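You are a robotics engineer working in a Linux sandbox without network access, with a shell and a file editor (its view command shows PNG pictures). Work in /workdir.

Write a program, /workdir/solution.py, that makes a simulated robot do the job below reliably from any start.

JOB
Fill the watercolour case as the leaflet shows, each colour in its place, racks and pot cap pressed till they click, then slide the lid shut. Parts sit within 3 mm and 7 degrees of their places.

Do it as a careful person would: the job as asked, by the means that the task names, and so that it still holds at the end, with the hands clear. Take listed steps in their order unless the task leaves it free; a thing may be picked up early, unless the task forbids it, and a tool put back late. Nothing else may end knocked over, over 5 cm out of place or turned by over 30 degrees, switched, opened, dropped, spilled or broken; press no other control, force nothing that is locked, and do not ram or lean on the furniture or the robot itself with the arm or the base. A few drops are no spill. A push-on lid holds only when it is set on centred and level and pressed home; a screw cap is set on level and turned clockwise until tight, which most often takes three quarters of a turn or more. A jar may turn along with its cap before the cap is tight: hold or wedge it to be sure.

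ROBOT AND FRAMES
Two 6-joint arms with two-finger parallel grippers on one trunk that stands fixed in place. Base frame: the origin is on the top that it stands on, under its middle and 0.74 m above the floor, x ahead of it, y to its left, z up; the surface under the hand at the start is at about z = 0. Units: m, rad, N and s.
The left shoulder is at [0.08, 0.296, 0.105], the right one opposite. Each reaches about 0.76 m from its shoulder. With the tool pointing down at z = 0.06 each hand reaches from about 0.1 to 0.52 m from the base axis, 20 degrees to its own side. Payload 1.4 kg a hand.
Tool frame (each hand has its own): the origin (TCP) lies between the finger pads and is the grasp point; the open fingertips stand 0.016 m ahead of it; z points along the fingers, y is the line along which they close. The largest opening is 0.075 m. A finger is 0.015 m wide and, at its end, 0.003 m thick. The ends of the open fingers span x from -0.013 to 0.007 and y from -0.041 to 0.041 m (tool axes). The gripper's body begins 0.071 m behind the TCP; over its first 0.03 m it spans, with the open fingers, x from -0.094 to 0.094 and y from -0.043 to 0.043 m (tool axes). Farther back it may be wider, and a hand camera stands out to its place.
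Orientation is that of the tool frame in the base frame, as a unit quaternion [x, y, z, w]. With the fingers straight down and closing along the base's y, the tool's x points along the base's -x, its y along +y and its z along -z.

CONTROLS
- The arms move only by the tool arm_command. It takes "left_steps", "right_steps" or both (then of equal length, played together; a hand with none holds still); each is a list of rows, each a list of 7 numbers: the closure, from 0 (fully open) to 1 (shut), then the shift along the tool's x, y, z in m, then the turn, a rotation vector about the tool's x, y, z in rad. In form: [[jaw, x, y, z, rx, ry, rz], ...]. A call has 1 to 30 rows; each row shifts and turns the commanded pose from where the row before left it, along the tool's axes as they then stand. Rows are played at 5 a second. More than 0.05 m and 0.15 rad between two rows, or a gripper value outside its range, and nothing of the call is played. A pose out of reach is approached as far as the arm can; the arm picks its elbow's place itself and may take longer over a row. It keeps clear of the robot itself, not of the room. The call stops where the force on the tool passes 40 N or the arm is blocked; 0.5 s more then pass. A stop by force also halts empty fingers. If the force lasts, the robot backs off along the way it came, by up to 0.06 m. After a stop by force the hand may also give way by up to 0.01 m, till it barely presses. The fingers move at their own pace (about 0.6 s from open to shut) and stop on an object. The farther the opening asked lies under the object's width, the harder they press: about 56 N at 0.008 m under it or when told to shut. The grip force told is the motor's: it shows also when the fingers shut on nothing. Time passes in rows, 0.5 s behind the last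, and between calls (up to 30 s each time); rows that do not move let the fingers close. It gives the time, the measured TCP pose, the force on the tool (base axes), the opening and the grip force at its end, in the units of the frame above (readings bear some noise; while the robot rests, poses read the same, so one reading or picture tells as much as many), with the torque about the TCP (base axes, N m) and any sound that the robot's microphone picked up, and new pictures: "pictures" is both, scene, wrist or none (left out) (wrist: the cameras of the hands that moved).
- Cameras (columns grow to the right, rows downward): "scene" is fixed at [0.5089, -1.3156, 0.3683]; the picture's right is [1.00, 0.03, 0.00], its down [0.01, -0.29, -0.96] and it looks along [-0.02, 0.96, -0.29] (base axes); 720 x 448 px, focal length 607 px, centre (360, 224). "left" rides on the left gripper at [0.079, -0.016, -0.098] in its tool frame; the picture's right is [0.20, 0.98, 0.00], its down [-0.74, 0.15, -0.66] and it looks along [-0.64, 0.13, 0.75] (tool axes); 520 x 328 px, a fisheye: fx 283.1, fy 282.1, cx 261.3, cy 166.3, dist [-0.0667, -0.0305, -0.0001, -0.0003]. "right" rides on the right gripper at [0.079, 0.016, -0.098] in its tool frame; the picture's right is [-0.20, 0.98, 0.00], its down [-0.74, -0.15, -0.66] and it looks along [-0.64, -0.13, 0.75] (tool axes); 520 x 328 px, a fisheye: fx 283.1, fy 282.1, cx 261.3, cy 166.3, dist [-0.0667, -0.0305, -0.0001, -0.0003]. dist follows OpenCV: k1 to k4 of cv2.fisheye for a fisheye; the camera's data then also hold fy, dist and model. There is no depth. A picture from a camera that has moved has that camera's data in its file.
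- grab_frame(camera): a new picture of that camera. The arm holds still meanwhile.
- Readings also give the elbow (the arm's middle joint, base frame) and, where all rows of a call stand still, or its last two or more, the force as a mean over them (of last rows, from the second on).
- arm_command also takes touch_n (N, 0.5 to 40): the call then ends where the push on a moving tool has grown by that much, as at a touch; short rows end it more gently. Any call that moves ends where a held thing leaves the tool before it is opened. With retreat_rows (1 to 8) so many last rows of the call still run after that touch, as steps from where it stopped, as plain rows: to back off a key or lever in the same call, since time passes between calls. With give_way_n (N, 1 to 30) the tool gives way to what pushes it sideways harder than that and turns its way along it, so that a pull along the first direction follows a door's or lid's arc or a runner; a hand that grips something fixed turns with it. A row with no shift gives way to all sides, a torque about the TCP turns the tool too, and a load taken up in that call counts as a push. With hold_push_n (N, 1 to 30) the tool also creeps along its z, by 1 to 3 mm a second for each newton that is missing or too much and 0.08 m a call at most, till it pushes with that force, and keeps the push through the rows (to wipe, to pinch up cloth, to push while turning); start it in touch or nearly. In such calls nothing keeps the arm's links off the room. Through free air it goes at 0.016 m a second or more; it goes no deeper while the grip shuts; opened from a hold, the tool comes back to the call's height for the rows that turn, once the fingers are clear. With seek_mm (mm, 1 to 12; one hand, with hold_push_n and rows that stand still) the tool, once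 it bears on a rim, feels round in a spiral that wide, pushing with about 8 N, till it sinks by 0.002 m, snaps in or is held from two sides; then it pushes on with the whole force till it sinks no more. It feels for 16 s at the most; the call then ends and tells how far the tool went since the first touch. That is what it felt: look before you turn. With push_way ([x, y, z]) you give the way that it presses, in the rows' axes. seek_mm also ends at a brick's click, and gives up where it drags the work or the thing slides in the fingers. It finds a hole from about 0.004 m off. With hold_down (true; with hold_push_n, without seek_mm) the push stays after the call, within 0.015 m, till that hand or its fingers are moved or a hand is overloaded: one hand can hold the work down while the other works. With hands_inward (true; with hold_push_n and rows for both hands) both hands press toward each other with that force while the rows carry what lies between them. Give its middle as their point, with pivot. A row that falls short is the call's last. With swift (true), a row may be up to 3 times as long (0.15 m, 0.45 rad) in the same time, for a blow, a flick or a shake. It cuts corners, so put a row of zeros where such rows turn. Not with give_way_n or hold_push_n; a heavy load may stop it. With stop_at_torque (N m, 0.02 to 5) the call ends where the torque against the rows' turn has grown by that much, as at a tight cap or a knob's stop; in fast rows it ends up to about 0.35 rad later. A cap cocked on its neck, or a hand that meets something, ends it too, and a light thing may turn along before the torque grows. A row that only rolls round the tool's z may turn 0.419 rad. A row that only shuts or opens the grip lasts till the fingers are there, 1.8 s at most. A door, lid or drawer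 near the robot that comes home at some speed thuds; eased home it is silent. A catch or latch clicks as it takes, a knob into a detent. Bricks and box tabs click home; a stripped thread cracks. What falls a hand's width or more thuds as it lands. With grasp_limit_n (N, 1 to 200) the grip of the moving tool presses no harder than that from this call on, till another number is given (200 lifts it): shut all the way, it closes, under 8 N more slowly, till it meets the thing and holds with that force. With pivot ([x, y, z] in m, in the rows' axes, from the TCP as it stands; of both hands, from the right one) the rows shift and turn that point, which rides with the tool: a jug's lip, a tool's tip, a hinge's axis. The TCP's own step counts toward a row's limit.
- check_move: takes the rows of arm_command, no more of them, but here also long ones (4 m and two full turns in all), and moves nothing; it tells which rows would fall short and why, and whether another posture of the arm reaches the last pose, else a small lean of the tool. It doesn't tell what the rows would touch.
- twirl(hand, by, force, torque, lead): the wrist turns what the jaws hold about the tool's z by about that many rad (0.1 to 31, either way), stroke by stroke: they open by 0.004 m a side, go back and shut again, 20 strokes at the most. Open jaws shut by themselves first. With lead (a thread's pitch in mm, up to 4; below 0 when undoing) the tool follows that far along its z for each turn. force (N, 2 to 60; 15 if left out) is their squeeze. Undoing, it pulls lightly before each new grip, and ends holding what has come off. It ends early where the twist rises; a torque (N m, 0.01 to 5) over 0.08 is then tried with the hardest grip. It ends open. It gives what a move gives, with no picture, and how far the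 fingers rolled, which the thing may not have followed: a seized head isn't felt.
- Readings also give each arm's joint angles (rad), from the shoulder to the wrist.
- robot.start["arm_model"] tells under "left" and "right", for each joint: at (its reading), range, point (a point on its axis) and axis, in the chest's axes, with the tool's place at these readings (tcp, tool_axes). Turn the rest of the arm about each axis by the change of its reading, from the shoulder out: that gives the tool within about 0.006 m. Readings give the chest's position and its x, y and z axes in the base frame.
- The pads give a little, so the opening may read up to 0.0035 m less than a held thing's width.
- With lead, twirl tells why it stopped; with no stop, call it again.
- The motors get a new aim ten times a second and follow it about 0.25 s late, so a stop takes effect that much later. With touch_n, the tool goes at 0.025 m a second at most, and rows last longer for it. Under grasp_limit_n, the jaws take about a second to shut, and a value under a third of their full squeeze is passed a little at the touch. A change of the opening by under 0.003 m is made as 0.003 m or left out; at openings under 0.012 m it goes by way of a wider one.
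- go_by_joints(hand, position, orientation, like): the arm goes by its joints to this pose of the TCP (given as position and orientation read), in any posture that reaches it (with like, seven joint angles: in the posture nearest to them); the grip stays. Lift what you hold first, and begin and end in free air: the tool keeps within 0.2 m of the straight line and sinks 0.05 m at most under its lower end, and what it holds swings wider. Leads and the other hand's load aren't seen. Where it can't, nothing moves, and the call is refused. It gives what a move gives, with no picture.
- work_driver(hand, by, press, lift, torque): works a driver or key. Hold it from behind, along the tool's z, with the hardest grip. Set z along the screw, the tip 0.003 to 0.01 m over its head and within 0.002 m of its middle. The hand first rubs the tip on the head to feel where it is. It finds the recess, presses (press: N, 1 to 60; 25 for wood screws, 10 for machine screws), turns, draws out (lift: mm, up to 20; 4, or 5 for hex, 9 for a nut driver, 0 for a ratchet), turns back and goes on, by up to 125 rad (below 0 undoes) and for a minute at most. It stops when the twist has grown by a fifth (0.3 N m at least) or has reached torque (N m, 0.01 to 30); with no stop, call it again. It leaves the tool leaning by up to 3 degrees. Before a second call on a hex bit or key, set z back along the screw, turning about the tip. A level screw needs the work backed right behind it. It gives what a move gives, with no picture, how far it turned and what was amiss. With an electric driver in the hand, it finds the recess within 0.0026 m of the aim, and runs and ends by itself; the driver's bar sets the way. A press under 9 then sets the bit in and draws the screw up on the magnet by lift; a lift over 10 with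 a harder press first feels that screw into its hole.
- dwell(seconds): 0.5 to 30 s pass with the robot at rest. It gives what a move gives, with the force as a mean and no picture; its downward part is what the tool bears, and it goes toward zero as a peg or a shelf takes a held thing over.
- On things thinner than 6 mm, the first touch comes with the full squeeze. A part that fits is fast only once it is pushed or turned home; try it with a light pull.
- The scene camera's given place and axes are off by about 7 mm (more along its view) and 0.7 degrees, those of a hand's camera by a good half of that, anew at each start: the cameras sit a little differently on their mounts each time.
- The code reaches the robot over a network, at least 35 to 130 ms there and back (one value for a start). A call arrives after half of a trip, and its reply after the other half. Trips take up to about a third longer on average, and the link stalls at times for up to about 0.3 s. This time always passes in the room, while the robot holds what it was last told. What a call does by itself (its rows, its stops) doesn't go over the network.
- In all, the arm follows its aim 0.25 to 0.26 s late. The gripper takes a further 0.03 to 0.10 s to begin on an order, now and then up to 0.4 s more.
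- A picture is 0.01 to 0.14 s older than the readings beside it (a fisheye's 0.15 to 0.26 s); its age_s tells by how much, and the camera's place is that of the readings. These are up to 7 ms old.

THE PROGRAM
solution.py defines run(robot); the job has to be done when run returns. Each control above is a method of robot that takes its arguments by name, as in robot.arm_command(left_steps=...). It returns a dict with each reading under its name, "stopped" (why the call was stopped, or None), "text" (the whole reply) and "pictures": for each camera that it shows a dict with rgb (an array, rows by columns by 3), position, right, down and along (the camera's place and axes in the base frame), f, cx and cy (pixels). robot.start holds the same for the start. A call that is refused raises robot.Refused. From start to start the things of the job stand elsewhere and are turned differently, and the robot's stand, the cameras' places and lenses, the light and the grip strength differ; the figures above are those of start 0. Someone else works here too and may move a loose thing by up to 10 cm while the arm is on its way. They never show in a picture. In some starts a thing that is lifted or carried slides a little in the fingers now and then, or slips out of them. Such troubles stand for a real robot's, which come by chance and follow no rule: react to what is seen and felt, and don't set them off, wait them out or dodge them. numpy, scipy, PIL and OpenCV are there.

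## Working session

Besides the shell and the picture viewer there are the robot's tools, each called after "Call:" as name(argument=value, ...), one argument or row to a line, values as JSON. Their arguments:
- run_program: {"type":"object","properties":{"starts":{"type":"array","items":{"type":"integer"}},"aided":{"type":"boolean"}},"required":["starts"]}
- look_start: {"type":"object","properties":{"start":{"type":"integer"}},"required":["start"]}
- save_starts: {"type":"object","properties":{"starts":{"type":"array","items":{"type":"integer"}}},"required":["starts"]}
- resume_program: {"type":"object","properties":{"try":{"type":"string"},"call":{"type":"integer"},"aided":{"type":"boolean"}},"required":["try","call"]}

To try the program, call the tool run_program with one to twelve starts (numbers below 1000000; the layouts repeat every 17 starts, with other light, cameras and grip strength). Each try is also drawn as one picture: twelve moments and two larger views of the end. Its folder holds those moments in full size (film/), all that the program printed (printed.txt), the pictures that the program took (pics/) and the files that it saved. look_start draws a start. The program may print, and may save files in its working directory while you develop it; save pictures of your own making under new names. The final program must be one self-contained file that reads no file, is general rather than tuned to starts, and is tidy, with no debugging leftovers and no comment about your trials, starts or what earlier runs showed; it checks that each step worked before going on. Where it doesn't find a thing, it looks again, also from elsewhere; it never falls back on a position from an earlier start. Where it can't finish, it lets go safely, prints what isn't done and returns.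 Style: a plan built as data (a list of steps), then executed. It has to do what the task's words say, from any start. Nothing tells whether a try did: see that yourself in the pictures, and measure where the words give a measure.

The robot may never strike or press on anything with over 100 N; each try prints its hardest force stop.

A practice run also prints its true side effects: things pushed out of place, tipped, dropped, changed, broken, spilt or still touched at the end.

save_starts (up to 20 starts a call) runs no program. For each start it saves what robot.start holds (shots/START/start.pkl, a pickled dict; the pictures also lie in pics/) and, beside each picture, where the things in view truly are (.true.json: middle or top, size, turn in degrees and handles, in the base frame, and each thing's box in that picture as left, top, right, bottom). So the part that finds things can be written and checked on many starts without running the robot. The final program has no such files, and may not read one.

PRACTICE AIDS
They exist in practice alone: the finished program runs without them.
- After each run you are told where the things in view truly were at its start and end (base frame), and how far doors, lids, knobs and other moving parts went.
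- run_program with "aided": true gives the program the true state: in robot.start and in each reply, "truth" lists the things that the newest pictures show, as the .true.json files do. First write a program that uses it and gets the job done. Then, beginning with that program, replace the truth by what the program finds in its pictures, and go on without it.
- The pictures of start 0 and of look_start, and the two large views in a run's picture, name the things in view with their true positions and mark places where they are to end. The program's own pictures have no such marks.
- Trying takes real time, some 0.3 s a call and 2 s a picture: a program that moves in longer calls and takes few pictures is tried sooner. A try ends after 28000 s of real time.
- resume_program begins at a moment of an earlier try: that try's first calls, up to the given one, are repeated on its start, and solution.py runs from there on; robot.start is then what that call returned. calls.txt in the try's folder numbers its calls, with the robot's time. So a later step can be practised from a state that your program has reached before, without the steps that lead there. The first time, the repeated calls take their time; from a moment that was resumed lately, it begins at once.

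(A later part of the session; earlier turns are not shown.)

```bash
cd /workdir && cat src/a_geometry.py src/b_vision.py src/c_scene.py
```

```text
"""Fill the watercolour case as its leaflet shows and slide the lid shut.

The hand cameras do the measuring: wire models of the case and its parts are fitted to the edges
in their pictures, which also calibrates the soft arms. The job is the list PLAN at the end.
Poses are 4 x 4 matrices in the base frame; a part's origin is the middle of its underside.
"""
from copy import copy
from dataclasses import dataclass
from functools import cache

import cv2
import numpy as np
from scipy.linalg import block_diag
from scipy.spatial.transform import Rotation

MM = 0.001
DEG = np.pi / 180
UP = np.array([0.0, 0.0, 1.0])


class Trouble(Exception):
    """A step did not work out."""


# ---------------------------------------------------------------- poses (most take stacks of them)

def pose(at=(0, 0, 0), turn=None):
    at = np.asarray(at, float)
    T = np.tile(np.eye(4), at.shape[:-1] + (1, 1))
    T[..., :3, 3] = at
    if turn is not None:
        T[..., :3, :3] = turn
    return T


def shift(x=0.0, y=0.0, z=0.0):
    return pose(np.stack(np.broadcast_arrays(x, y, z), -1))


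def spin(axis, angle):
    T = np.tile(np.eye(4), np.shape(angle) + (1, 1))
    a, b = (axis + 1) % 3, (axis + 2) % 3
    T[..., a, a] = T[..., b, b] = np.cos(angle)
    T[..., b, a] = np.sin(angle)
    T[..., a, b] = -np.sin(angle)
    return T


def rot_x(angle):
    return spin(0, angle)


def rot_y(angle):
    return spin(1, angle)


def rot_z(angle):
    return spin(2, angle)


def rot(vector):
    return pose(turn=cv2.Rodrigues(np.array(vector, float))[0])


def flat(x, y, yaw, z=0.0):
    return shift(x, y, z) @ rot_z(yaw)


def inv(T):
    turn = np.swapaxes(T[..., :3, :3], -1, -2)
    return pose(-(turn @ T[..., :3, 3:])[..., 0], turn)


def apply(T, points):
    moved = np.asarray(points) @ np.swapaxes(T[..., :3, :3], -1, -2)
    return moved + (T[..., :3, 3] if np.ndim(points) == 1 else T[..., None, :3, 3])


def rotvec(T):
    return Rotation.from_matrix(T[..., :3, :3]).as_rotvec()


def nudge(T, step):
    """T shifted by step[:3] and turned about its own origin by step[3:], in base axes."""
    return pose(T[:3, 3] + step[:3], rot(step[3:])[:3, :3] @ T[:3, :3])


def between(A, B):
    """The nudge that takes A to B."""
    return np.concatenate([B[..., :3, 3] - A[..., :3, 3], rotvec(B @ inv(A))], -1)


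def yaw_of(T):
    return np.arctan2(T[..., 1, 0], T[..., 0, 0])


def tilt_of(T):
    return np.arccos(np.clip(T[..., 2, 2], -1, 1))


def level(T, z=0.0):
    return flat(*T[:2, 3], yaw_of(T), z)


def levelled(T):
    """T turned the short way so that one of its axes stands upright."""
    axis = np.abs(T[2, :3]).argmax()
    way = np.cross(T[:3, axis] * np.sign(T[2, axis]), UP)
    return nudge(T, np.r_[0, 0, 0, unit(way) * np.arcsin(norm(way))])


def wrap(angle, period=2 * np.pi):
    return (angle + period / 2) % period - period / 2


def norm(v):
    return np.sqrt((np.asarray(v) ** 2).sum(-1))


def unit(v):
    return v / (norm(v)[..., None] + 1e-12)


def ramp(value, low, high):
    return np.clip((value - low) / (high - low), 0, 1)


def combinations(*choices):
    """Every combination of the choices, as one flat array for each."""
    return [grid.ravel() for grid in np.meshgrid(*choices, indexing="ij")]


def box_distance(points, low, high):
    """Signed distance of points from an axis-aligned box."""
    d = np.maximum(np.asarray(low) - points, points - np.asarray(high))
    return norm(np.maximum(d, 0)) + np.minimum(d.max(-1), 0)


def ball_gap(balls, others):
    """The least gap between two sets of balls (x, y, z, radius)."""
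    apart = norm(balls[..., :, None, :3] - others[..., None, :, :3])
    return (apart - balls[..., :, None, 3] - others[..., None, :, 3]).min((-1, -2))


def placed(T, balls):
    centres = apply(T, balls[:, :3])
    return np.concatenate([centres, np.broadcast_to(balls[:, 3:], centres.shape[:-1] + (1,))], -1)


DOWN = rot_y(np.pi)


# ---------------------------------------------------------------- arm kinematics
# Joints: base yaw, shoulder, elbow, wrist pitch, wrist yaw, roll; the same signs for both arms.

SHOULDER, UPPER_ARM, FOREARM, WRIST = 0.02, 0.264, (0.245, 0.06), 0.074
TOOL = np.array([0.044, 0.0, 0.1662])
JOINT_LOW = np.array([-2.58, -1.53, 0.25, -1.535, -1.53, -2.055])
JOINT_HIGH = np.array([2.58, 2.05, 3.05, 1.535, 1.53, 2.055])
JOINT_AXES = (2, 1, 1, 1, 0, 2)


def links(root, q):
    """The frames that the six joints turn, and the tool's."""
    q = np.moveaxis(q, -1, 0)
    base = pose(root) @ rot_z(q[0])
    shoulder = base @ shift(SHOULDER) @ rot_y(q[1])
    elbow = shoulder @ shift(z=UPPER_ARM) @ rot_y(q[2] - np.pi / 2)
    pitch = elbow @ shift(FOREARM[0], 0, FOREARM[1]) @ rot_y(q[3] - np.pi / 2)
    centre = pitch @ shift(z=-WRIST) @ rot_x(q[4])
    roll = centre @ rot_z(q[5])
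    return base, shoulder, elbow, pitch, centre, roll, roll @ DOWN @ pose(TOOL)


def forward(root, q):
    return links(root, q)[-1]


def inverse(root, T):
    """Joint angles for a tool pose; not a number where it is too far away."""
    centre = apply(T, -TOOL) - root
    yaw = np.arctan2(centre[..., 1], centre[..., 0])
    M = rot_z(-yaw) @ T @ DOWN
    pitch = np.arctan2(M[..., 0, 2], M[..., 2, 2])
    r = norm(centre[..., :2]) - SHOULDER + WRIST * np.sin(pitch)
    z = centre[..., 2] + WRIST * np.cos(pitch)
    fore = np.hypot(*FOREARM)
    cosine = (r * r + z * z - UPPER_ARM ** 2 - fore ** 2) / (2 * UPPER_ARM * fore)
    bend = np.where(np.abs(cosine) <= 1, np.arccos(np.clip(cosine, -1, 1)), np.nan)
    shoulder = np.arctan2(r, z) - np.arctan2(fore * np.sin(bend), UPPER_ARM + fore * cosine)
    elbow = bend + np.arctan2(FOREARM[1], FOREARM[0])
    return np.stack([yaw, shoulder, elbow, pitch - shoulder - elbow + np.pi,
                     -np.arcsin(np.clip(M[..., 1, 2], -1, 1)), np.arctan2(M[..., 1, 0], M[..., 1, 1])], -1)


def twists(frames, axes, point):
    """As columns, the nudges of a point that turns about an axis of each frame give."""
    return np.array([[*np.cross(F[:3, axis], point - F[:3, 3]), *F[:3, axis]] for F, axis in zip(frames, axes)]).T


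def jacobian(root, q, point):
    return twists(links(root, q), JOINT_AXES, point)


# The robot as balls (x, y, z, radius). The hand's are in the tool frame, a finger's y from its pad.
FINGER_BALLS = MM * np.array([
    [4.5, 1.3, 14, 2], [-3, 1.3, 14, 2], [4.5, 2, 6, 2.5], [-8, 2, 6, 2.5], [4, 2.5, -2, 3],
    [-11, 2.5, -2, 3], [3, 3.5, -11, 4], [-14, 3.5, -11, 4], [2, 5.5, -21, 6], [-18, 5.5, -21, 6],
    [0, 8, -32, 8], [-22, 8, -32, 8], [-3, 11, -45, 11], [-27, 11, -45, 11],
    [-3, 12, -60, 12], [-45, 11, -50, 11], [-65, 12, -61, 12], [-83, 12, -66, 11]])
BODY_BALLS = MM * np.array(
    [[x, y, -80, 12] for x in (0, -28, -56, -83) for y in (-33, 0, 33)]
    + [[-44, 0, z, 36] for z in (-112, -140, -170)] + [[x, 0, -108, 10] for x in (5, 30, 55)])
CAMERA_BALL = MM * np.array([87, 0, -107, 21])
HAND_OUTLINE = MM * np.array([[0, 0, -20, 55], [-45, 0, -80, 65], [-44, 0, -150, 42], [20, 0, -95, 50], [85, 0, -107, 40]])
UPPER_BALLS = np.array([[0, 0, z, 0.04 if z else 0.048] for z in np.linspace(0, UPPER_ARM, 7)])
FORE_BALLS = np.array([[x, 0, FOREARM[1], 0.038] for x in np.linspace(0.03, FOREARM[0], 6)])
MOTOR_BALLS = np.array([[0.035, 0, -WRIST, 0.038], [0.072, 0, -WRIST, 0.04]])
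PILLAR_BALLS = np.array([[0, 0, -0.09, 0.038], [0, 0, -0.06, 0.038]])
MAST_BALLS = np.array([[0, 0, 0.01, 0.056], [0, 0, 0.04, 0.057], [0, 0, 0.08, 0.041]]
                      + [[0.004 - 0.31 * s, 0, 0.07 + 0.95 * s, 0.027] for s in np.arange(0.03, 0.75, 0.035)])
FOOT = MM * np.array([39, 103, 59])     # the box round an arm's foot that the controller keeps the hand out of


def hand_balls(side, gap):
    camera = CAMERA_BALL + (0, -0.018 * side, 0, 0)
    return np.vstack([(FINGER_BALLS + (0, gap / 2, 0, 0)) * (1, s, 1, 1) for s in (1, -1)]
                     + [BODY_BALLS, camera])


def arm_balls(root, q):
    """Balls round the pillar and upper arm, balls round the forearm and wrist, and the tool pose."""
    base, shoulder, elbow, pitch, _, _, tool = links(root, q)
    upper = np.concatenate([placed(base, PILLAR_BALLS), placed(shoulder, UPPER_BALLS)], -2)
    return upper, np.concatenate([placed(elbow, FORE_BALLS), placed(pitch, MOTOR_BALLS)], -2), tool

# ---------------------------------------------------------------- pictures

class View:
    """A picture, its lens, the camera's pose T and the pixels that show nothing of use."""

    def __init__(self, picture):
        self.rgb = np.asarray(picture["rgb"])
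        self.focal = np.array([picture["f"], picture.get("fy", picture["f"])])
        self.centre = np.array([picture["cx"], picture["cy"]])
        self.dist = picture.get("dist")
        axes = np.array([picture["right"], picture["down"], picture["along"]]).T
        self.T = pose(picture["position"], Rotation.from_matrix(axes).as_matrix())
        rows, columns = np.indices(self.rgb.shape[:2])
        self.off_lens = np.zeros(self.rgb.shape[:2], bool)
        if self.dist is not None:
            self.off_lens = np.hypot(columns - self.centre[0], rows - self.centre[1]) > 0.88 * self.focal[0]
        self.blocked = self.off_lens.copy()
        self.gain = np.ones(3, np.float32)
        self._tone = None

    @property
    def eye(self):
        return self.T[:3, 3]

    @property
    def tone(self):
        """The white-balanced picture on a square-root scale, on which grain is about even."""
        if self._tone is None:
            smooth = cv2.GaussianBlur(self.rgb.astype(np.float32), (0, 0), 0.6)
            self._tone = np.sqrt(smooth * self.gain + 4)
        return self._tone

    def balance(self, gain):
        self.gain, self._tone = np.float32(gain), None

    def project(self, points):
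        local = (points - self.T[:3, 3]) @ self.T[:3, :3]
        if self.dist is None:
            return local[..., :2] / np.maximum(local[..., 2:], 1e-3) * self.focal + self.centre
        radius = np.hypot(local[..., 0], local[..., 1]) + 1e-12
        angle = np.arctan2(radius, local[..., 2])
        bent = np.minimum(angle, 1.2) ** 2
        bent = angle * np.polyval([*self.dist[::-1], 1], bent)
        return local[..., :2] * (bent / radius)[..., None] * self.focal + self.centre

    def sees(self, pixels, blocked=None):
        blocked = self.blocked if blocked is None else blocked
        u, v = np.round(pixels[..., 0]).astype(int), np.round(pixels[..., 1]).astype(int)
        height, width = blocked.shape
        inside = (u > 1) & (u < width - 2) & (v > 1) & (v < height - 2)
        return inside & ~blocked[np.clip(v, 0, height - 1), np.clip(u, 0, width - 1)]

    def cover(self, hulls, margin=2):
        """The pixels covered by convex bodies, each given by its corners."""
        mask = np.zeros(self.blocked.shape, np.uint8)
        for corners in hulls:
            points = (corners[:, None] + np.linspace(0, 1, 5)[:, None, None, None]
                      * (corners[None] - corners[:, None])).reshape(-1, 3)
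            points = points[unit(points - self.eye) @ self.T[:3, 2] > 0.2]
            if len(points) > 2:
                cv2.fillConvexPoly(mask, cv2.convexHull(np.int32(self.project(points) + 0.5)), 1)
        return cv2.dilate(mask, np.ones((2 * margin + 1,) * 2, np.uint8)) > 0

    def without(self, hulls):
        """The same view with these convex bodies in the way."""
        view = copy(self)
        view._tone, view.blocked = self.tone, self.blocked | self.cover(hulls, 1)
        return view

    def cover_balls(self, balls):
        mask = np.zeros(self.blocked.shape, np.uint8)
        rays = balls[:, :3] - self.eye
        for ball, ray, pixel in zip(balls, rays, self.project(balls[:, :3])):
            if unit(ray) @ self.T[:3, 2] > 0.3:
                radius = int(1.25 * self.focal[0] * ball[3] / norm(ray)) + 3
                cv2.circle(mask, (int(pixel[0]), int(pixel[1])), radius, 1, -1)
        return mask > 0


def sample(image, pixels, how=cv2.INTER_LINEAR):
    grid = np.float32(pixels if pixels.ndim == 3 else pixels[None])
    values = cv2.remap(image, grid[..., 0], grid[..., 1], how, borderMode=cv2.BORDER_REPLICATE)
    return values if pixels.ndim == 3 else values[0]


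def warmth(tone):
    """Log of red over blue: above zero on wood, below it on the boards."""
    return 2 * np.log(tone[..., 0] / tone[..., 2])


def likeness(tone, colour):
    """From 0 to 1, how much pixels look like a colour, lit or in shadow."""
    ratio = 2 * np.log(tone / colour)
    light = ratio.mean(-1, keepdims=True)
    spread = 0.12 + 0.35 * np.std(2 * np.log(colour))
    return np.exp(-((ratio - light) ** 2).mean(-1) / (2 * spread ** 2) - light[..., 0] ** 2 / (2 * 0.55 ** 2))


# ---------------------------------------------------------------- wire models
# A wire is an array of rows (point, tangent, look). Seen from outside, the face that an edge
# bounds lies to the left of its tangent, and the look tells how that face shows against the rest.

ANY, BRIGHT, DARK, LINE, PAINTED, WARM, COOL = range(7)


def edge(a, b, look=ANY, step=4.0):
    """Samples along a straight edge given in mm."""
    a, b = np.array(a, float), np.array(b, float)
    count = max(2, int(round(norm(b - a) / step)))
    along = (np.arange(count)[:, None] + 0.5) / count
    return np.c_[MM * (a + along * (b - a)), np.tile(unit(b - a), (count, 1)), np.full(count, look)]


def loop(corners, look, step=4.0):
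    return np.vstack([edge(a, b, look, step) for a, b in zip(corners, np.roll(corners, -1, 0))])


def rectangle(half_x, half_y, z, x=0.0, y=0.0):
    return np.array([[x + i * half_x, y + j * half_y, z] for i, j in ((1, -1), (1, 1), (-1, 1), (-1, -1))])


def ring(radius, z, look, x=0.0, y=0.0, count=32):
    c, s = np.cos(np.arange(count) * 2 * np.pi / count), np.sin(np.arange(count) * 2 * np.pi / count)
    return np.c_[MM * (x + radius * c), MM * (y + radius * s), np.full(count, MM * z), -s, c, 0 * c, np.full(count, look)]


def facing(wire, eye):
    """Which samples of a level, anticlockwise outline lie on sides that the eye sees."""
    return (np.cross(wire[:, 3:6], UP) * (eye - wire[:, :3])).sum(1) > 0


def silhouette(half_x, half_y, low, high, eye, look, step):
    """The level edges that outline an upright box: low on the near sides, high on the far ones."""
    wire = loop(rectangle(half_x, half_y, high), look, step)
    wire[facing(wire, eye), 2] = MM * low
    return wire


def behind(points, eye, boxes):
    """Which points are hidden from the eye by any of the boxes (low, high; mm)."""
    way = eye - points
    way[np.abs(way) < 1e-9] = 1e-9
    hidden = np.zeros(len(points), bool)
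    for low, high in boxes:
        a, b = (MM * (np.array(low) + 0.2) - points) / way, (MM * (np.array(high) - 0.2) - points) / way
        hidden |= np.minimum(np.maximum(a, b).min(1), 1) > np.maximum(np.minimum(a, b).max(1), 0)
    return hidden


def box_corners(low, high):
    return np.array([[x, y, z] for x in (low[0], high[0]) for y in (low[1], high[1]) for z in (low[2], high[2])])
< truncated lines 388-490 >
...e(*CELL, RACK[2], CELL_PITCH * i)[::-1], BRIGHT, 3.5) for i in range(-2, 3)]
    return np.vstack([loop(rectangle(*RACK), BRIGHT, 3)] + cells)


RACK_TOP = rack_top()


def rack_wire(eye, up=UP):
    return RACK_TOP


WELL, POT, CAP = (16.2, 17), (18.8, 24), (20.7, 10)
WELL_MOUTH = 13.6


def cylinder_wire(radius, height, eye, top, bottom=ANY):
    """The outline of a cylinder; top and bottom are the looks of its ends when they face the eye."""
    wires = []
    for z, look, sign in ((height, top, 1), (0, bottom, -1)):
        end = ring(radius, z, look, count=44) * (1, 1, 1, sign, sign, 1, 1)
        if sign * (eye[2] - MM * z) < 0.1 * norm(eye):
            end = ring(radius, z, ANY)
            end = end[facing(end, eye)]
        wires.append(end)
    if norm(eye[:2]) > 2.5 * MM * radius:
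        for sign in (1, -1):
            angle = np.arctan2(eye[1], eye[0]) + sign * np.arccos(MM * radius / norm(eye[:2]))
            x, y = radius * np.cos(angle), radius * np.sin(angle)
            wires.append(edge((x, y, 0), (x, y, height), ANY, 3.5))
    return np.vstack(wires)


def well_wire(eye, up=UP):
    mouth = ring(WELL_MOUTH, WELL[1], BRIGHT) * (1, 1, 1, -1, -1, -1, 1)
    return np.vstack([cylinder_wire(*WELL, eye, BRIGHT, BRIGHT)] + [mouth] * bool(eye[2] > 0.3 * norm(eye)))


def pot_wire(eye, up=UP):
    return cylinder_wire(*POT, eye, ANY)


def cap_wire(eye, up=UP):
    return cylinder_wire(*CAP, eye, PAINTED, PAINTED)


BRUSH_RADIUS, BRUSH_BUTT, BRUSH_NECK, BRUSH_FERRULE, BRUSH_TIP = 4.0, -78, 41, 64.5, 79


def brush_wire(eye, up=UP):
    """The outline of the handle, ferrule and hair; the origin lies on the axis, x runs to the tip."""
    side = BRUSH_RADIUS * unit(np.cross(eye, (1, 0, 0)))
    top = BRUSH_RADIUS * unit(eye * (0, 1, 1))
    butt, neck, end, tip = np.outer([BRUSH_BUTT + BRUSH_RADIUS, BRUSH_NECK, BRUSH_FERRULE, BRUSH_TIP - 3], (1, 0, 0))
    away = BRUSH_RADIUS * unit(np.cross(eye - MM * butt, side))
    return np.vstack([edge(butt - side, neck - side, PAINTED), edge(neck + side, butt + side, PAINTED),
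                      edge(neck + top - 0.5 * side, neck + top + 0.5 * side, PAINTED, 0.7),
                      edge(butt + away + 0.25 * side, butt + away - 0.25 * side, PAINTED, 0.6),
                      edge(neck - side, end - side), edge(end + side, neck + side),
                      edge(end - side, tip - 0.2 * side, ANY, 2.5), edge(tip + 0.2 * side, end + side, ANY, 2.5)])


LID, LID_BAND, HANDLE = (123.5, 68.5, 3.6), (119.3, 61.2), (21.4, 7, 21)


def lid_wire(eye, up=UP):
    """The clear lid shows by its handle and a white band, which from afar is a mere line."""
    band = [loop(rectangle(*LID_BAND, LID[2]), LINE)]
    if norm(eye) < 0.22:
        band = [loop(rectangle(*np.add(LID_BAND, 1.65 * side), LID[2])[::side], BRIGHT) for side in (1, -1)]
    return np.vstack(band + [loop(rectangle(*HANDLE), ANY, 2)])


# A finger's outline in mm from its pad: down the outer front edge, over the tip, up the back of the pad.
FINGER_EDGES = np.array([[[7, 21.6, -45], [7, 7.45, -11.1]], [[7, 7.45, -11.1], [7, 2.8, 15]],
                         [[7, 2.5, 16], [7, 0, 16]], [[-13.7, 0, 5], [-39, 0, -33]]])


def finger_wire(gap, eye):
    wires, gap = [], gap if gap > 0.0005 else -0.002
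    for sign in (1, -1):
        pad_shown = gap > 0.02 and sign * eye[1] < gap / 2 - 0.012
        for ends, step in zip(FINGER_EDGES[:3 + pad_shown], (2.1, 2.1, 0.5, 2.7)):
            wires.append(edge(*((ends + (0, gap / MM / 2, 0)) * (1, sign, 1))[::sign], DARK, step))
    return np.vstack(wires)


def finger_hulls(gap):
    tip = [[7, 0, 16], [7, 2.7, 16], [-6.5, 0, 16], [-6.5, 2.7, 16]]
    knee = [[7, 0, -11], [7, 7.5, -11], [-24.5, 0, -11], [-24.5, 7.5, -11]]
    root = [[7, 0, -70], [7, 25, -70], [7, 23.5, -49], [-61, 0, -65], [-61, 20, -65]]
    hulls = [(np.array(piece) + (0, gap / MM / 2, 0)) * (1, sign, 1)
             for piece in (tip + knee, knee + root) for sign in (1, -1)]
    return [MM * hull for hull in hulls + [box_corners((-90, -62, -85), (7, 62, -61))]]


# ---------------------------------------------------------------- fitting a wire to a picture

@dataclass
class Fit:
    T: np.ndarray
    score: float        # share of the visible samples that lie on an edge
    count: int          # visible samples
    info: np.ndarray    # what the picture alone tells about a nudge of T


def edge_strength(view, pixels, normals, looks, reach, blocked, paint):
    """Edges of the right look across each sample: their offsets in pixels and strengths, 0 to 1."""
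    coarse = max(1.0, reach / 8)
    steps = np.arange(-reach - 2.5 * coarse, reach + 2.6 * coarse, 0.5 * coarse)
    line = pixels[:, None] + steps[:, None] * normals[:, None]
    along = normals[:, None, ::-1] * (1.3, -1.3)
    profile = sum(sample(view.tone, line + k * along, cv2.INTER_CUBIC) for k in (-1, 0, 1)) / 3
    profile = np.maximum(profile, 1)
    change = profile[:, 5:-3] - profile[:, 3:-5]
    grey = profile.mean(2)
    inner, outer = profile[:, 8:], profile[:, :-8]
    size, rise = norm(change) / np.sqrt(3), change.mean(2)
    strength, trust = size.copy(), np.ones_like(size)
    for look in np.unique(looks):
        rows = looks == look
        if look in (BRIGHT, DARK):
            strength[rows] = rise[rows] * (1 if look == BRIGHT else -1)
        elif look == LINE:
            ridge = grey[rows, 4:-4] - 0.5 * (grey[rows, 8:] + grey[rows, :-8])
            sides = grey[rows, 4:-4] - np.maximum(grey[rows, 8:], grey[rows, :-8])
            strength[rows], trust[rows] = ridge, ramp(sides / np.maximum(ridge, 0.01), -0.3, 0.3)
        elif look == PAINTED and paint is not None:
            like = likeness(inner[rows], paint)
            trust[rows] = like * ramp(like - likeness(outer[rows], paint), -0.2, 0.15)
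        elif look in (WARM, COOL):
            mask = ramp((1 if look == WARM else -1) * warmth(profile[rows]), 0.1, 0.35)
            strength[rows] = 2 * (mask[:, 5:-3] - mask[:, 3:-5])
    free = view.sees(line, blocked)
    free = free[:, 2:-6] & free[:, 6:-2]
    before, here, after = strength[:, :-2], strength[:, 1:-1], strength[:, 2:]
    peak = (here > before) & (here >= after) & (here > 0.06) & free[:, 1:-1]
    offsets = steps[5:-5] + 0.25 * coarse * (before - after) / np.minimum(before - 2 * here + after, -1e-9)
    here = np.maximum(here, 0)
    return np.where(peak, offsets, 0), peak * trust[:, 1:-1] * here ** 2 / (here ** 2 + 0.2 ** 2)


def fit(view, wire_of, T, spread, reaches=(8, 5, 3, 2), paint=None, blocked=None, hidden=None, start=None):
    """The pose near T at which a wire lies on the picture's edges.

    spread holds the doubt in T as six deviations or as a covariance, both for a nudge.
    """
    blocked = view.blocked if blocked is None else blocked
    prior = np.diag(1 / np.square(spread)) if np.ndim(spread) == 1 else np.linalg.inv(spread)
    now = T if start is None else start
    for reach in np.repeat(reaches, 2):
        wire = wire_of(apply(inv(now), view.eye), now[2, :3])
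        points = apply(now, wire[:, :3])
        pixels = view.project(points)
        shown = view.sees(pixels, blocked)
        if hidden is not None:
            shown &= ~hidden(points, view.eye)
        if shown.sum() < 6:
            return Fit(now, 0.0, 0, np.zeros((6, 6)))
        wire, points, pixels = wire[shown], points[shown], pixels[shown]
        slopes = np.stack([view.project(points + 1e-5 * e) - pixels for e in np.eye(3)], 2) / 1e-5
        tangents = unit(np.einsum("nij,nj->ni", slopes, wire[:, 3:6] @ now[:3, :3].T))
        normals = tangents[:, ::-1] * (1, -1)
        across = np.einsum("ni,nij->nj", normals, slopes)
        J = np.c_[across, np.cross(points - now[:3, 3], across)]
        offsets, strengths = edge_strength(view, pixels, normals, wire[:, 6], reach + 1, blocked, paint)
        step, rows, moved = np.zeros(6), np.arange(len(J)), between(T, now)
        for _ in range(5):
            misses = offsets - (J @ step)[:, None]
            weights = strengths * np.exp(-0.5 * (misses / (reach / 2.5)) ** 2)
            best = weights.argmax(1)
            weight = weights[rows, best] / (0.3 + 0.1 * reach) ** 2
            info = J.T @ (J * weight[:, None])
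            step = np.linalg.solve(info + prior, J.T @ (weight * offsets[rows, best]) - prior @ moved)
        now = nudge(now, step)
    return Fit(now, float(weights[rows, best].mean()), len(J), info)




# ---------------------------------------------------------------- large things by their colour
# The bench frame lies about mid-way along the leaflet's foot, with x pointing to the wall behind it.

BOARD_PLACES = [shift(-0.185, 0.3), shift(-0.185, -0.3)]


def grey_gain(rgb, usable):
    """Gains that make the commonest greyish colour of a picture, the table's, neutral."""
    pixels = cv2.blur(rgb.astype(np.float32), (3, 3))[usable] + 4
    pixels = pixels[(pixels.min(1) > 45) & (pixels.max(1) < 235)]
    chroma = np.log(pixels[:, ::2] / pixels[:, 1:2])
    middle = np.array([-0.05, -0.03])
    for width in (0.2, 0.12, 0.06, 0.06):
        middle = np.average(chroma, 0, np.exp(-0.5 * (norm(chroma - middle) / width) ** 2) + 1e-9)
    return np.exp([-middle[0], 0, -middle[1]])


def worth(view, points):
    """From 0 to 1, how good a look a view has at points."""
    rays = view.eye - points
    return view.sees(view.project(points)) * ramp(norm(rays), 0.6, 0.25) * ramp(unit(rays)[..., 2], 0.4, 0.95) ** 2


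def best_place(score_of, T, xs, ys, degrees):
    """Of the shifts and turns of T, the pose that scores best, and its score."""
    poses = T @ flat(*combinations(xs, ys, np.multiply(degrees, DEG)))
    scores = np.concatenate([score_of(poses[first:first + 4000]) for first in range(0, len(poses), 4000)])
    return poses[scores.argmax()], scores.max()


def around(reach, step):
    return np.linspace(-reach, reach, 2 * int(np.ceil(reach / step - 1e-6)) + 1)


def sweep(view, wire_of, T, reach, turn, size):
    """Of the level shifts up to reach and the turns up to turn degrees of a thing this size, the one on most edges."""
    wire = wire_of(apply(inv(T), view.eye), T[2, :3])
    wire = wire[::1 + len(wire) // 200]
    ahead, behind_it = (view.project(apply(T, wire[:, :3] + way * wire[:, 3:6])) for way in (1e-4, -1e-4))
    across = 2 * unit(ahead - behind_it)[:, ::-1] * (1, -1)
    sign, base = (wire[:, 6] == BRIGHT) * 1.0 - (wire[:, 6] == DARK), pose(T[:3, 3])

    def contrast(poses):
        pixels = view.project(apply(poses @ inv(base) @ T, wire[:, :3]))
        rise = sample(view.tone, pixels + across) - sample(view.tone, pixels - across)
        rise = np.where(sign, sign * rise.mean(-1), norm(rise) / np.sqrt(3)).clip(0)
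        return np.where(view.sees(pixels), rise / (rise + 0.6), 0.2).sum(-1)

    best, _ = best_place(contrast, base, around(reach, 0.0012), around(reach, 0.0012), around(turn, 0.0015 / size / DEG))
    return best @ inv(base) @ T


def quad_marks(corners):
    """Points inside and just outside a flat four-cornered thing, with weights that tell them apart."""
    a, b, _, d = corners
    marks = np.linspace(0.08, 0.92, 6)
    spots = [(u, v, 1 / 36) for u in marks for v in marks]
    spots += [(*p, -1 / 24) for m in marks for e in (-0.1, 1.1) for p in ((m, e), (e, m))]
    return MM * np.array([a + u * (b - a) + v * (d - a) for u, v, _ in spots]), np.array(spots)[:, 2]


def find_bench(view):
    """The bench's pose from the scene camera, by the white leaflet and the two blue boards before it."""
    grey = view.tone.mean(2)
    paper = cv2.morphologyEx(grey, cv2.MORPH_CLOSE, np.ones((15, 15), np.uint8))
    paper = ramp(paper, *np.percentile(grey, (70, 98))) * ramp(cv2.blur(paper - grey, (21, 21)), -0.6, 0.6)
    blue = ramp(-warmth(view.tone), 0.12, 0.3)
    paper, blue = (cv2.GaussianBlur(np.float32(image) - 0.3, (0, 0), 2.5) for image in (paper, blue))
    patterns = [(paper, np.eye(4), *quad_marks(leaflet_corners()))]
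    patterns += [(blue, place, *quad_marks(rectangle(*BOARD_SIZE, BOARD_HEIGHT))) for place in BOARD_PLACES]

    def match(poses):
        total = 0
        for image, place, points, weights in patterns:
            pixels = view.project(apply(poses @ place, points))
            total = total + (sample(image, pixels) * view.sees(pixels)) @ weights
        return total

    T, _ = best_place(match, shift(0.5), around(0.39, 0.03), around(0.69, 0.03), around(90, 5))
    T, score = best_place(match, T, around(0.03, 0.005), around(0.03, 0.005), around(4, 1))
    return T if score > 0.7 else None


def find_leaflet(views, T):
    """The leaflet's pose, from its white border in close pictures; None if that doesn't show."""
    corners = leaflet_corners()
    wire = loop(corners, BRIGHT, 14)
    inward = 0.004 * np.cross(unit(np.cross(corners[1] - corners[0], corners[3] - corners[0])), wire[:, 3:6])

    def contrast(poses):
        total = 0
        for view in views:
            inner, outer = (view.project(apply(poses, wire[:, :3] + way)) for way in (inward, -inward))
            white, beside = sample(view.tone, inner), sample(view.tone, outer)
            rise = ramp(white.min(-1) - beside.max(-1), 0.3, 1.5) * ramp(np.abs(warmth(beside)), 0.3, 0.2)
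            total = total + (rise * view.sees(inner) * view.sees(outer)).sum(-1)
        return total

    T, _ = best_place(contrast, T, around(0.06, 0.004), 0, around(7, 1))
    T, _ = best_place(contrast, T, 0, around(0.18, 0.003), 0)
    T, score = best_place(contrast, T, around(0.004, 0.002), around(0.004, 0.002), around(1, 0.5))
    return T if score > 40 else None


def blobs(views, mask_of, bench, height, step, trim):
    """Patches that a mask marks at a height over the bench: each one's pose, half length and half width."""
    x, y = np.meshgrid(np.arange(-0.6, 0.1, step), np.arange(-0.6, 0.6, step))
    points = apply(bench, np.dstack([x, y, 0 * x + height]))
    weights = [worth(view, points) ** 2 for view in views]
    marked = sum(weight * mask_of(sample(view.tone, view.project(points))) for view, weight in zip(views, weights))
    marked = np.uint8(marked > 0.4 * sum(weights) + 1e-4)
    for how, size in ((cv2.MORPH_CLOSE, 3), (cv2.MORPH_OPEN, trim)):
        marked = cv2.morphologyEx(marked, how, np.ones((size, size)))
    for blob in cv2.findContours(marked, cv2.RETR_EXTERNAL, cv2.CHAIN_APPROX_SIMPLE)[0]:
        (u, v), sides, degrees = cv2.minAreaRect(blob)
        T = bench @ flat(x[0, 0] + u * step, y[0, 0] + v * step, (degrees + 90 * (sides[0] < sides[1])) * DEG)
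        yield T, max(sides) * step / 2, min(sides) * step / 2


def find_case(views, bench):
    """About where the wooden case stands, maybe end for end; None if it doesn't show."""
    for T, length, width in blobs(views, lambda tone: ramp(warmth(tone), 0.15, 0.35), bench, MM * CASE_HEIGHT / 2, 0.006, 5):
        if abs(length - MM * CASE_LENGTH) < 0.03 > abs(width - MM * CASE_WIDTH):
            return T
    return None
```

```bash
cd /workdir && cat src/d_arm.py src/e_calibration.py
```

```text
# ---------------------------------------------------------------- one arm

FULL_GAP = 0.075
PAD = np.array([0.00075, 0, 0.0125])    # the point of the pads that takes a part, in the tool frame
PLAY = 0.001 * np.array([3.5, 1, 0.5, 2.5, 3.5, 2])      # a link trails its motor by this much
STIFFNESS = np.array([80, 80, 80, 10, 10, 10])           # of the motors, in N m per rad
OFFSETS, SAG, MOUNT = slice(0, 6), slice(6, 9), slice(9, 15)
ERROR_DOUBT = np.array([0.03] + [0.05] * 5 + [0.03] * 3 + [0.004] * 3 + [0.012] * 3)


def levers(q):
    """How far out the hand hangs from the shoulder, the elbow and the wrist, in the joints' places."""
    slope = q[..., 1] + q[..., 2] - np.pi / 2
    wrist = -0.13 * np.sin(slope + q[..., 3] - np.pi / 2)
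    elbow = wrist + FOREARM[0] * np.cos(slope) + FOREARM[1] * np.sin(slope)
    return np.stack([elbow + UPPER_ARM * np.sin(q[..., 1]), elbow, wrist], -1)


def friction(q):
    """How far a moving motor trails its aim."""
    shoulder, _, wrist = np.abs(levers(q))
    return 0.001 * np.array([7, np.clip(66 * shoulder - 2, 8, 30), 16, 11 + 35 * wrist, 11.3, 14])


def droop(q):
    """How far the arm's weight takes a motor past its aim."""
    return np.r_[0, levers(q) * (0.014, 0.005, 0.02), 0, 0]


class Arm:
    """An arm with what is known of its errors. Joint angles are the links' true ones unless named motor or aim."""

    def __init__(self, robot, name):
        self.robot, self.name, self.side = robot, name, 1 if name == "left" else -1
        points = robot.start["arm_model"][name]["point"]
        self.root = np.round(robot.start["chest position"], 2) * (1, 1, 0) + (*points[0][:2], robot.start["chest position"][2])
        self.errors = np.zeros(len(ERROR_DOUBT))
        self.motor, self.way = None, np.zeros(6)
        self.read(robot.start)
        self.nominal_mount = inv(forward(self.root, self.motor)) @ View(robot.start["pictures"][name]).T
        self.aim, self.synced = self.motor.copy(), False
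        self.opening, self.stopped = self.gap, None
        self.held = self.hold = None    # the part in the fingers, and its pose in the tool frame
        self.gain = np.ones(3)          # the camera's white balance
        self.probe = View(robot.start["pictures"][name])    # to try out what a picture would show
        self.probe.T = self.mount
        self.probe.blocked |= self.probe.cover([np.vstack(finger_hulls(gap)[:4]) for gap in (0, FULL_GAP)] + finger_hulls(0)[4:], 4)
        self.probe.blocked[:12] = self.probe.blocked[-12:] = True

    def read(self, reply):
        j, s = reply[self.name + "_joint angles"], self.side
        motor = np.array([-s * j[0], j[1], j[3], j[4], s * (j[5] - np.pi / 2), s * j[6]])
        position = forward(self.root, motor)[:3, 3]
        J = jacobian(self.root, motor, position)[:3]
        motor += J.T @ np.linalg.solve(J @ J.T + 0.02 * np.eye(3), reply[self.name + "_position"] - position)
        if self.motor is not None:
            self.way = np.clip(self.way + (motor - self.motor) / np.maximum(PLAY, 0.002), -1, 1)
        self.motor, self.reply = motor, reply
        self.gap = reply[self.name + "_finger_gap"]
        self.force = np.array(reply[self.name + "_contact_force"])

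    def bend(self, q):
        """True minus motor angles, without the play."""
        bend = np.zeros(np.shape(q)) + self.errors[OFFSETS]
        bend[..., 1:4] += self.errors[SAG] * levers(q)
        return bend

    def joints(self, motor, way):
        return motor + self.bend(motor) - PLAY * way

    @property
    def q(self):
        return self.joints(self.motor, self.way)

    @property
    def tool(self):
        return forward(self.root, self.q)

    @property
    def mount(self):
        return nudge(self.nominal_mount, self.errors[MOUNT])

    def slack(self, q):
        """How far the motors stay from their limits at these angles; -1 where there are none."""
        motor = q - self.bend(q)
        return np.nan_to_num(np.minimum(motor - JOINT_LOW, JOINT_HIGH - motor).min(-1), nan=-1)

    def self_gap(self, q, gap):
        """How clear of the robot itself the hand is for the controller, which goes by the motors' angles."""
        upper, _, tool = arm_balls(self.root, q - self.bend(q))
        hand = placed(tool, hand_balls(self.side, gap))
        foot = (box_distance(hand[..., :3] - self.root * (1, 1, 0), -FOOT, FOOT) - hand[..., 3]).min(-1)
        return np.min([foot, ball_gap(hand, upper[..., 2:, :]), ball_gap(hand, MAST_BALLS[:10])], 0)

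    def balls(self):
        upper, fore, tool = arm_balls(self.root, self.q)
        return np.vstack([upper, fore, placed(tool, hand_balls(self.side, self.gap))])

    def outline(self, q):
        """Fewer and larger balls round the arm at some angles."""
        upper, fore, tool = arm_balls(self.root, q)
        return np.vstack([upper, fore, placed(tool, HAND_OUTLINE)])

    def sync(self):
        """Aim the motors at where they stand, so that their aim is known again."""
        motor = np.clip(self.motor, JOINT_LOW + 0.01, JOINT_HIGH - 0.01)
        T = forward(self.root, motor)
        self.read(self.robot.go_by_joints(hand=self.name, position=T[:3, 3].tolist(),
                                          orientation=Rotation.from_matrix(T[:3, :3]).as_quat().tolist()))
        self.aim, self.synced = motor, True

    def play(self, aims, pace=0.04, still=0, **options):
        """Lead the motors' aim through a list of angles, by at most pace metres a row."""
        path = [self.aim]
        for aim in np.clip(np.reshape(aims, (-1, 6)), JOINT_LOW, JOINT_HIGH):
            poses = forward(self.root, np.linspace(path[-1], aim, 9))
            steps = between(poses[:-1], poses[1:])
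            count = 8 * max(norm(steps[:, :3]).max() / pace, norm(steps[:, 3:]).max() / min(0.135, 5 * pace))
            path += list(np.linspace(path[-1], aim, int(count) + 2)[1:])
        poses = forward(self.root, np.array(path + path[-1:] * still))
        steps = inv(poses[:-1]) @ poses[1:]
        rows = np.c_[np.full(len(steps), np.clip(1 - self.opening / FULL_GAP, 0, 1)), steps[:, :3, 3], rotvec(steps)]
        for first in range(0, len(rows), 30):
            reply = self.robot.arm_command(**{self.name + "_steps": rows[first:first + 30].tolist()}, **options)
            self.read(reply)
            self.aim, self.stopped = path[min(first + 30, len(path) - 1)], reply["stopped"]
            if self.stopped or "out of reach" in reply["text"] or np.abs(self.aim - self.motor).max() > 0.35:
                self.aim, self.synced = self.motor.copy(), False
                raise Trouble(f"the {self.name} arm was stopped: {self.stopped or 'it fell short'}")

    def follow(self, path, pace=0.04, still=1, **options):
        """Lead the links through a list of angles, aiming ahead of them by the friction and the play."""
        aims, last, play = [], self.q, self.way
        lead = np.clip((self.aim + droop(last) - self.motor) / friction(last), -0.7, 0.7)
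        for q in path:
            moves = np.abs(q - last) > 0.002
            lead, play = (np.where(moves, np.sign(q - last), old) for old in (lead, play))
            last = np.where(moves, q, last)
            aims.append(q - self.bend(q - self.bend(q)) + PLAY * play + friction(q) * lead - droop(q))
        self.play(aims, pace, still, **options)

    def glide(self, *targets, pace=0.012, **options):
        """Lead the tool along straight lines through poses."""
        poses = [self.tool]
        for T in targets:
            start, step = poses[-1], between(poses[-1], T)
            shares = np.linspace(0, 1, 2 + int(max(norm(step[:3]), 0.15 * norm(step[3:])) / max(0.9 * pace, 0.005)))
            poses += [nudge(start, share * step) for share in shares[1:]]
        path = inverse(self.root, np.array(poses[1:]))
        if np.isnan(path).any():
            raise Trouble(f"the {self.name} arm can't reach")
        self.follow(path, pace, **options)

    def push(self, force, point=PAD, **options):
        """Aim the motors so that a point of the tool bears on what it touches with a force."""
        strain = jacobian(self.root, self.q, apply(self.tool, point))[:3].T @ force / STIFFNESS
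        self.play([self.motor - droop(self.q) + strain + np.clip(strain, -friction(self.q), friction(self.q))], **options)

    def grip(self, opening, **options):
        self.opening = opening
        self.play([], still=2, **options)

    def look(self, bodies):
        """A picture, in which the balls bodies stand in the way."""
        view = View(self.robot.grab_frame(camera=self.name)["pictures"][self.name])
        view.arm, view.motor, view.way, view.gap, view.bodies = self, self.motor, self.way, self.gap, bodies
        self.locate(view)
        self.mask(view)
        return view

    def locate(self, view):
        view.tool = forward(self.root, self.joints(view.motor, view.way))
        view.T = view.tool @ self.mount

    def mask(self, view):
        view.balance(self.gain)
        fingers = view.cover([apply(view.tool, hull) for hull in finger_hulls(view.gap)], 3)
        view.blocked = view.off_lens | fingers | view.cover_balls(view.bodies)


# ---------------------------------------------------------------- calibration

JOINT_NOISE = 0.001 * np.array([2, 2, 2, 3, 3, 3])
FIT_NOISE = np.diag([0.0003] * 3 + [0.0015] * 3) ** 2


@dataclass(eq=False)
class Landmark:
    """A thing that stands level on the table."""
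    T: np.ndarray
    outline: object
    wire: object
    doubt: tuple = (0.04, 0.04, 0.1)


def both_parts(turn):
    """A turn applied to the shift and to the rotation of a nudge."""
    return np.kron(np.eye(2), turn[:3, :3])


class Calibration:
    """Least squares for the arms' errors and the landmarks' places from fits in many pictures."""

    def __init__(self, arms):
        self.arms, self.landmarks, self.guesses, self.sightings = arms, [], [], {}
        self.doubt = np.tile(ERROR_DOUBT, len(arms))
        self.covariance = np.diag(self.doubt ** 2)

    def add(self, landmark):
        self.landmarks.append(landmark)
        self.guesses.append(landmark.T)
        self.doubt = np.r_[self.doubt, landmark.doubt]
        self.covariance = block_diag(self.covariance, np.diag(np.square(landmark.doubt)))
        return landmark

    def model(self, view, landmark):
        """Where a landmark (None: the tool) should be, how the unknowns nudge it in the picture, and the noise."""
        T = view.tool if landmark is None else landmark.T
        J, noise = np.zeros((6, len(self.doubt))), FIT_NOISE
        own = J[:, len(ERROR_DOUBT) * self.arms.index(view.arm):]
        camera = pose(view.eye, view.tool[:3, :3])
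        own[:, MOUNT] = -np.c_[np.vstack([camera[:3, :3], np.zeros((3, 3))]), twists([camera] * 3, range(3), T[:3, 3])]
        if landmark is not None:
            joints = jacobian(view.arm.root, view.motor, T[:3, 3])
            own[:, OFFSETS], own[:, SAG] = -joints, -joints[:, 1:4] * levers(view.motor)
            first = len(ERROR_DOUBT) * len(self.arms) + 3 * self.landmarks.index(landmark)
            J[:, first:first + 3] = np.eye(6)[:, [0, 1, 5]]
            noise = noise + (joints * JOINT_NOISE ** 2) @ joints.T
        return T, J, noise

    def sight(self, view, landmark, coarse=False):
        """Fit a landmark (None: the fingers) in a picture, as far from its place as the doubt allows."""
        T, J, noise = self.model(view, landmark)
        spread = J @ self.covariance @ J.T + noise
        pixels = view.focal[0] * np.sqrt(np.trace(spread[:3, :3])) / norm(T[:3, 3] - view.eye)
        reaches = [r for r in (40, 24, 14, 8) if r < 3 * pixels] + [5, 3, 2]
        if landmark is None:
            found = fit(view, lambda eye, up: finger_wire(view.gap, eye), T, 4 * spread, reaches, blocked=view.off_lens)
        elif coarse:
            found = fit(view, landmark.outline, T, 4 * spread, reaches[:-1])
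        else:
            found = fit(view, landmark.wire, T, 4 * spread, reaches)
        self.sightings.pop((view, landmark), None)
        if found.count >= 25 and found.score > 0.4:
            turn = both_parts(view.T)
            self.sightings[view, landmark] = inv(view.T) @ found.T, turn.T @ found.info @ turn * (0.01 if coarse else 0.1)
        return found

    def solve(self, rounds=4):
        for _ in range(rounds):
            moved = [between(guess, landmark.T)[[0, 1, 5]] for guess, landmark in zip(self.guesses, self.landmarks)]
            H = np.diag(self.doubt ** -2)
            g = -H @ np.concatenate([arm.errors for arm in self.arms] + moved)
            self.misfits = {}
            for (view, landmark), (seen, info) in self.sightings.items():
                view.arm.locate(view)
                T, J, noise = self.model(view, landmark)
                turn = both_parts(view.T)
                info = turn @ info @ turn.T
                weight, miss = np.linalg.solve(np.eye(6) + info @ noise, info), between(T, view.T @ seen)
                doubt = J @ self.covariance @ J.T
                misfit = self.misfits[view, landmark] = miss @ np.linalg.solve(np.eye(6) + weight @ doubt, weight) @ miss
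                weight /= 1 + (misfit / 20) ** 2
                H, g = H + J.T @ weight @ J, g + J.T @ weight @ miss
            self.covariance = np.linalg.inv(H)
            steps = np.split(self.covariance @ g, np.cumsum([len(ERROR_DOUBT)] * len(self.arms) + [3] * len(self.landmarks)))
            for arm, step in zip(self.arms, steps):
                arm.errors = arm.errors + step
            for landmark, step in zip(self.landmarks, steps[len(self.arms):]):
                landmark.T = nudge(landmark.T, np.r_[step[:2], 0, 0, 0, step[2]])
```

```bash
cd /workdir && sed -n 145,262p src/b_vision.py
```

```text
        a, b = (MM * (np.array(low) + 0.2) - points) / way, (MM * (np.array(high) - 0.2) - points) / way
        hidden |= np.minimum(np.maximum(a, b).min(1), 1) > np.maximum(np.minimum(a, b).max(1), 0)
    return hidden


def box_corners(low, high):
    return np.array([[x, y, z] for x in (low[0], high[0]) for y in (low[1], high[1]) for z in (low[2], high[2])])


# The case in mm: x runs to its open end, y to the row of warm colours.
CASE_LENGTH, CASE_WIDTH, CASE_HEIGHT = 128, 75, 51
INNER_LENGTH, INNER_WIDTH, SILL, FLOOR, DECK, DECK_EDGE = 120, 65, 41.6, 13, 18.4, 44
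GROOVE = (42.7, 47.2)
POT_SEAT, WELL_SEATS = (83, 27.8), ((64, -30.1), (102, -30.1))
RACK_SEATS = ((-41.7, 26), (-41.7, -26))
CASE_WALLS = [((-CASE_LENGTH, INNER_WIDTH, 0), (CASE_LENGTH, CASE_WIDTH, CASE_HEIGHT)),
              ((-CASE_LENGTH, -CASE_WIDTH, 0), (CASE_LENGTH, -INNER_WIDTH, CASE_HEIGHT)),
              ((-CASE_LENGTH, -CASE_WIDTH, 0), (-INNER_LENGTH, CASE_WIDTH, CASE_HEIGHT)),
              ((INNER_LENGTH, -CASE_WIDTH, 0), (CASE_LENGTH, CASE_WIDTH, SILL)),
              ((-CASE_LENGTH, -CASE_WIDTH, 0), (CASE_LENGTH, CASE_WIDTH, FLOOR)),
              ((DECK_EDGE, -CASE_WIDTH, 0), (CASE_LENGTH, CASE_WIDTH, DECK))]
BOARD_SIZE, BOARD_HEIGHT = (156.4, 132), 6
LEAFLET_WIDTH, LEAFLET_TOP = 211.5, (146, 266)


def case_outline(eye, up=UP):
    wire = silhouette(CASE_LENGTH, CASE_WIDTH, 0, CASE_HEIGHT, eye, WARM, 5)
    sill = (wire[:, 0] > MM * (CASE_LENGTH - 0.1)) & (np.abs(wire[:, 1]) < MM * INNER_WIDTH) & (wire[:, 2] > 0)
    wire[sill, 2] = MM * SILL
    return wire[~behind(wire[:, :3], eye, CASE_WALLS)]


def case_edges():
    a, b, top, x, y = CASE_LENGTH, CASE_WIDTH, CASE_HEIGHT, INNER_LENGTH, INNER_WIDTH
    lines = [((a, b, top), (-a, b, top)), ((-a, b, top), (-a, -b, top)), ((-a, -b, top), (a, -b, top)),
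             ((a, -y, SILL), (a, y, SILL)), ((x, -y, SILL), (x, y, SILL))]
    floor = [((DECK_EDGE, y, FLOOR), (-x, y, FLOOR)), ((-x, y, FLOOR), (-x, -y, FLOOR)),
             ((-x, -y, FLOOR), (DECK_EDGE, -y, FLOOR)), ((DECK_EDGE, -y, DECK), (x, -y, DECK)),
             ((x, -y, DECK), (x, y, DECK)), ((x, y, DECK), (DECK_EDGE, y, DECK))]
    return np.vstack([edge(*line) for line in lines] + [edge(*line, BRIGHT) for line in floor]
                     + [loop(rectangle(a, b, 0), DARK, 6)])


CASE_EDGES = case_edges()
CASE_MOUTH = loop(rectangle(INNER_LENGTH, INNER_WIDTH, CASE_HEIGHT)[::-1], ANY)
CASE_MOUTH = CASE_MOUTH[CASE_MOUTH[:, 0] < MM * (INNER_LENGTH - 0.1)]


def case_wire(eye, up=UP):
    seats = [ring(19.5, DECK, DARK, *POT_SEAT)] + [ring(16.5, DECK, DARK, *seat) for seat in WELL_SEATS]
    mouth = CASE_MOUTH.copy()
    inside = facing(mouth, eye)     # there the groove's lower edge shows better than the rim
    mouth[inside, 2], mouth[inside, 6] = MM * GROOVE[0], DARK
    wire = np.vstack([CASE_EDGES, mouth] + seats)
    return wire[~behind(wire[:, :3], eye, CASE_WALLS)]


def board_outline(eye, up=UP):
    return silhouette(*BOARD_SIZE, 0, BOARD_HEIGHT, eye, COOL, 6)


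def board_wire(eye, up=UP):
    wire = silhouette(*BOARD_SIZE, 0, BOARD_HEIGHT, eye, DARK, 5)
    wire[wire[:, 2] > 0, 6] = ANY
    return wire


def leaflet_corners():
    (back, top), half = LEAFLET_TOP, LEAFLET_WIDTH
    return np.array([[0, half, 0], [0, -half, 0], [back, -half, top], [back, half, top]], float)


def leaflet_wire(eye, up=UP):
    return loop(leaflet_corners(), BRIGHT, 8)


PAN_BODY, PAINT = (10, 15, 10.5), (9.5, 14.5, 12.7)


def pan_wire(eye, up=UP):
    """The paint's outline and the edges of the white body, whichever way up the pan lies."""
    wires = []
    if eye[2] > MM * PAINT[2] + 0.15 * norm(eye):
        wires.append(silhouette(*PAINT[:2], PAN_BODY[2], PAINT[2], eye, PAINTED, 2.2))
    half = np.array(PAN_BODY) / (1, 1, 2)
    middle = half * UP
    shown = {(axis, sign): sign * (eye[axis] / MM - middle[axis]) > half[axis] + 0.06 * norm(eye) / MM
             for axis in range(3) for sign in (1, -1)}
    for (axis, sign), visible in shown.items():
        if not visible or (axis, sign) == (2, 1):
            continue
        normal, u = sign * np.eye(3)[axis], np.eye(3)[(axis + 1) % 3]
        for out in (u, np.cross(normal, u), -u, -np.cross(normal, u)):
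            other = (int(np.argmax(np.abs(out))), int(round(out.sum())))
            along, spot = np.cross(normal, out) * half, middle + (normal + out) * half
            if normal @ up > 0.7:
                wires.append(edge(spot - along, spot + along, BRIGHT, 2.2))
                if other == (2, 1) and not wires[0][0, 6] == PAINTED:
                    spot = (normal + UP) * PAINT
                    wires.append(edge(spot - 0.9 * along, spot + 0.9 * along, ANY, 2.2))
            elif not shown[other] and other != (2, 1):
                wires.append(edge(spot - along, spot + along, ANY, 3))
    return np.vstack(wires)


RACK, CELL, CELL_PITCH, CELL_FLOOR = (61.5, 18.5, 10), (10.6, 15.6), 24, 2


def rack_top():
    cells = [loop(rectangle(*CELL, RACK[2], CELL_PITCH * i)[::-1], BRIGHT, 3.5) for i in range(-2, 3)]
    return np.vstack([loop(rectangle(*RACK), BRIGHT, 3)] + cells)


RACK_TOP = rack_top()


def rack_wire(eye, up=UP):
    return RACK_TOP
```

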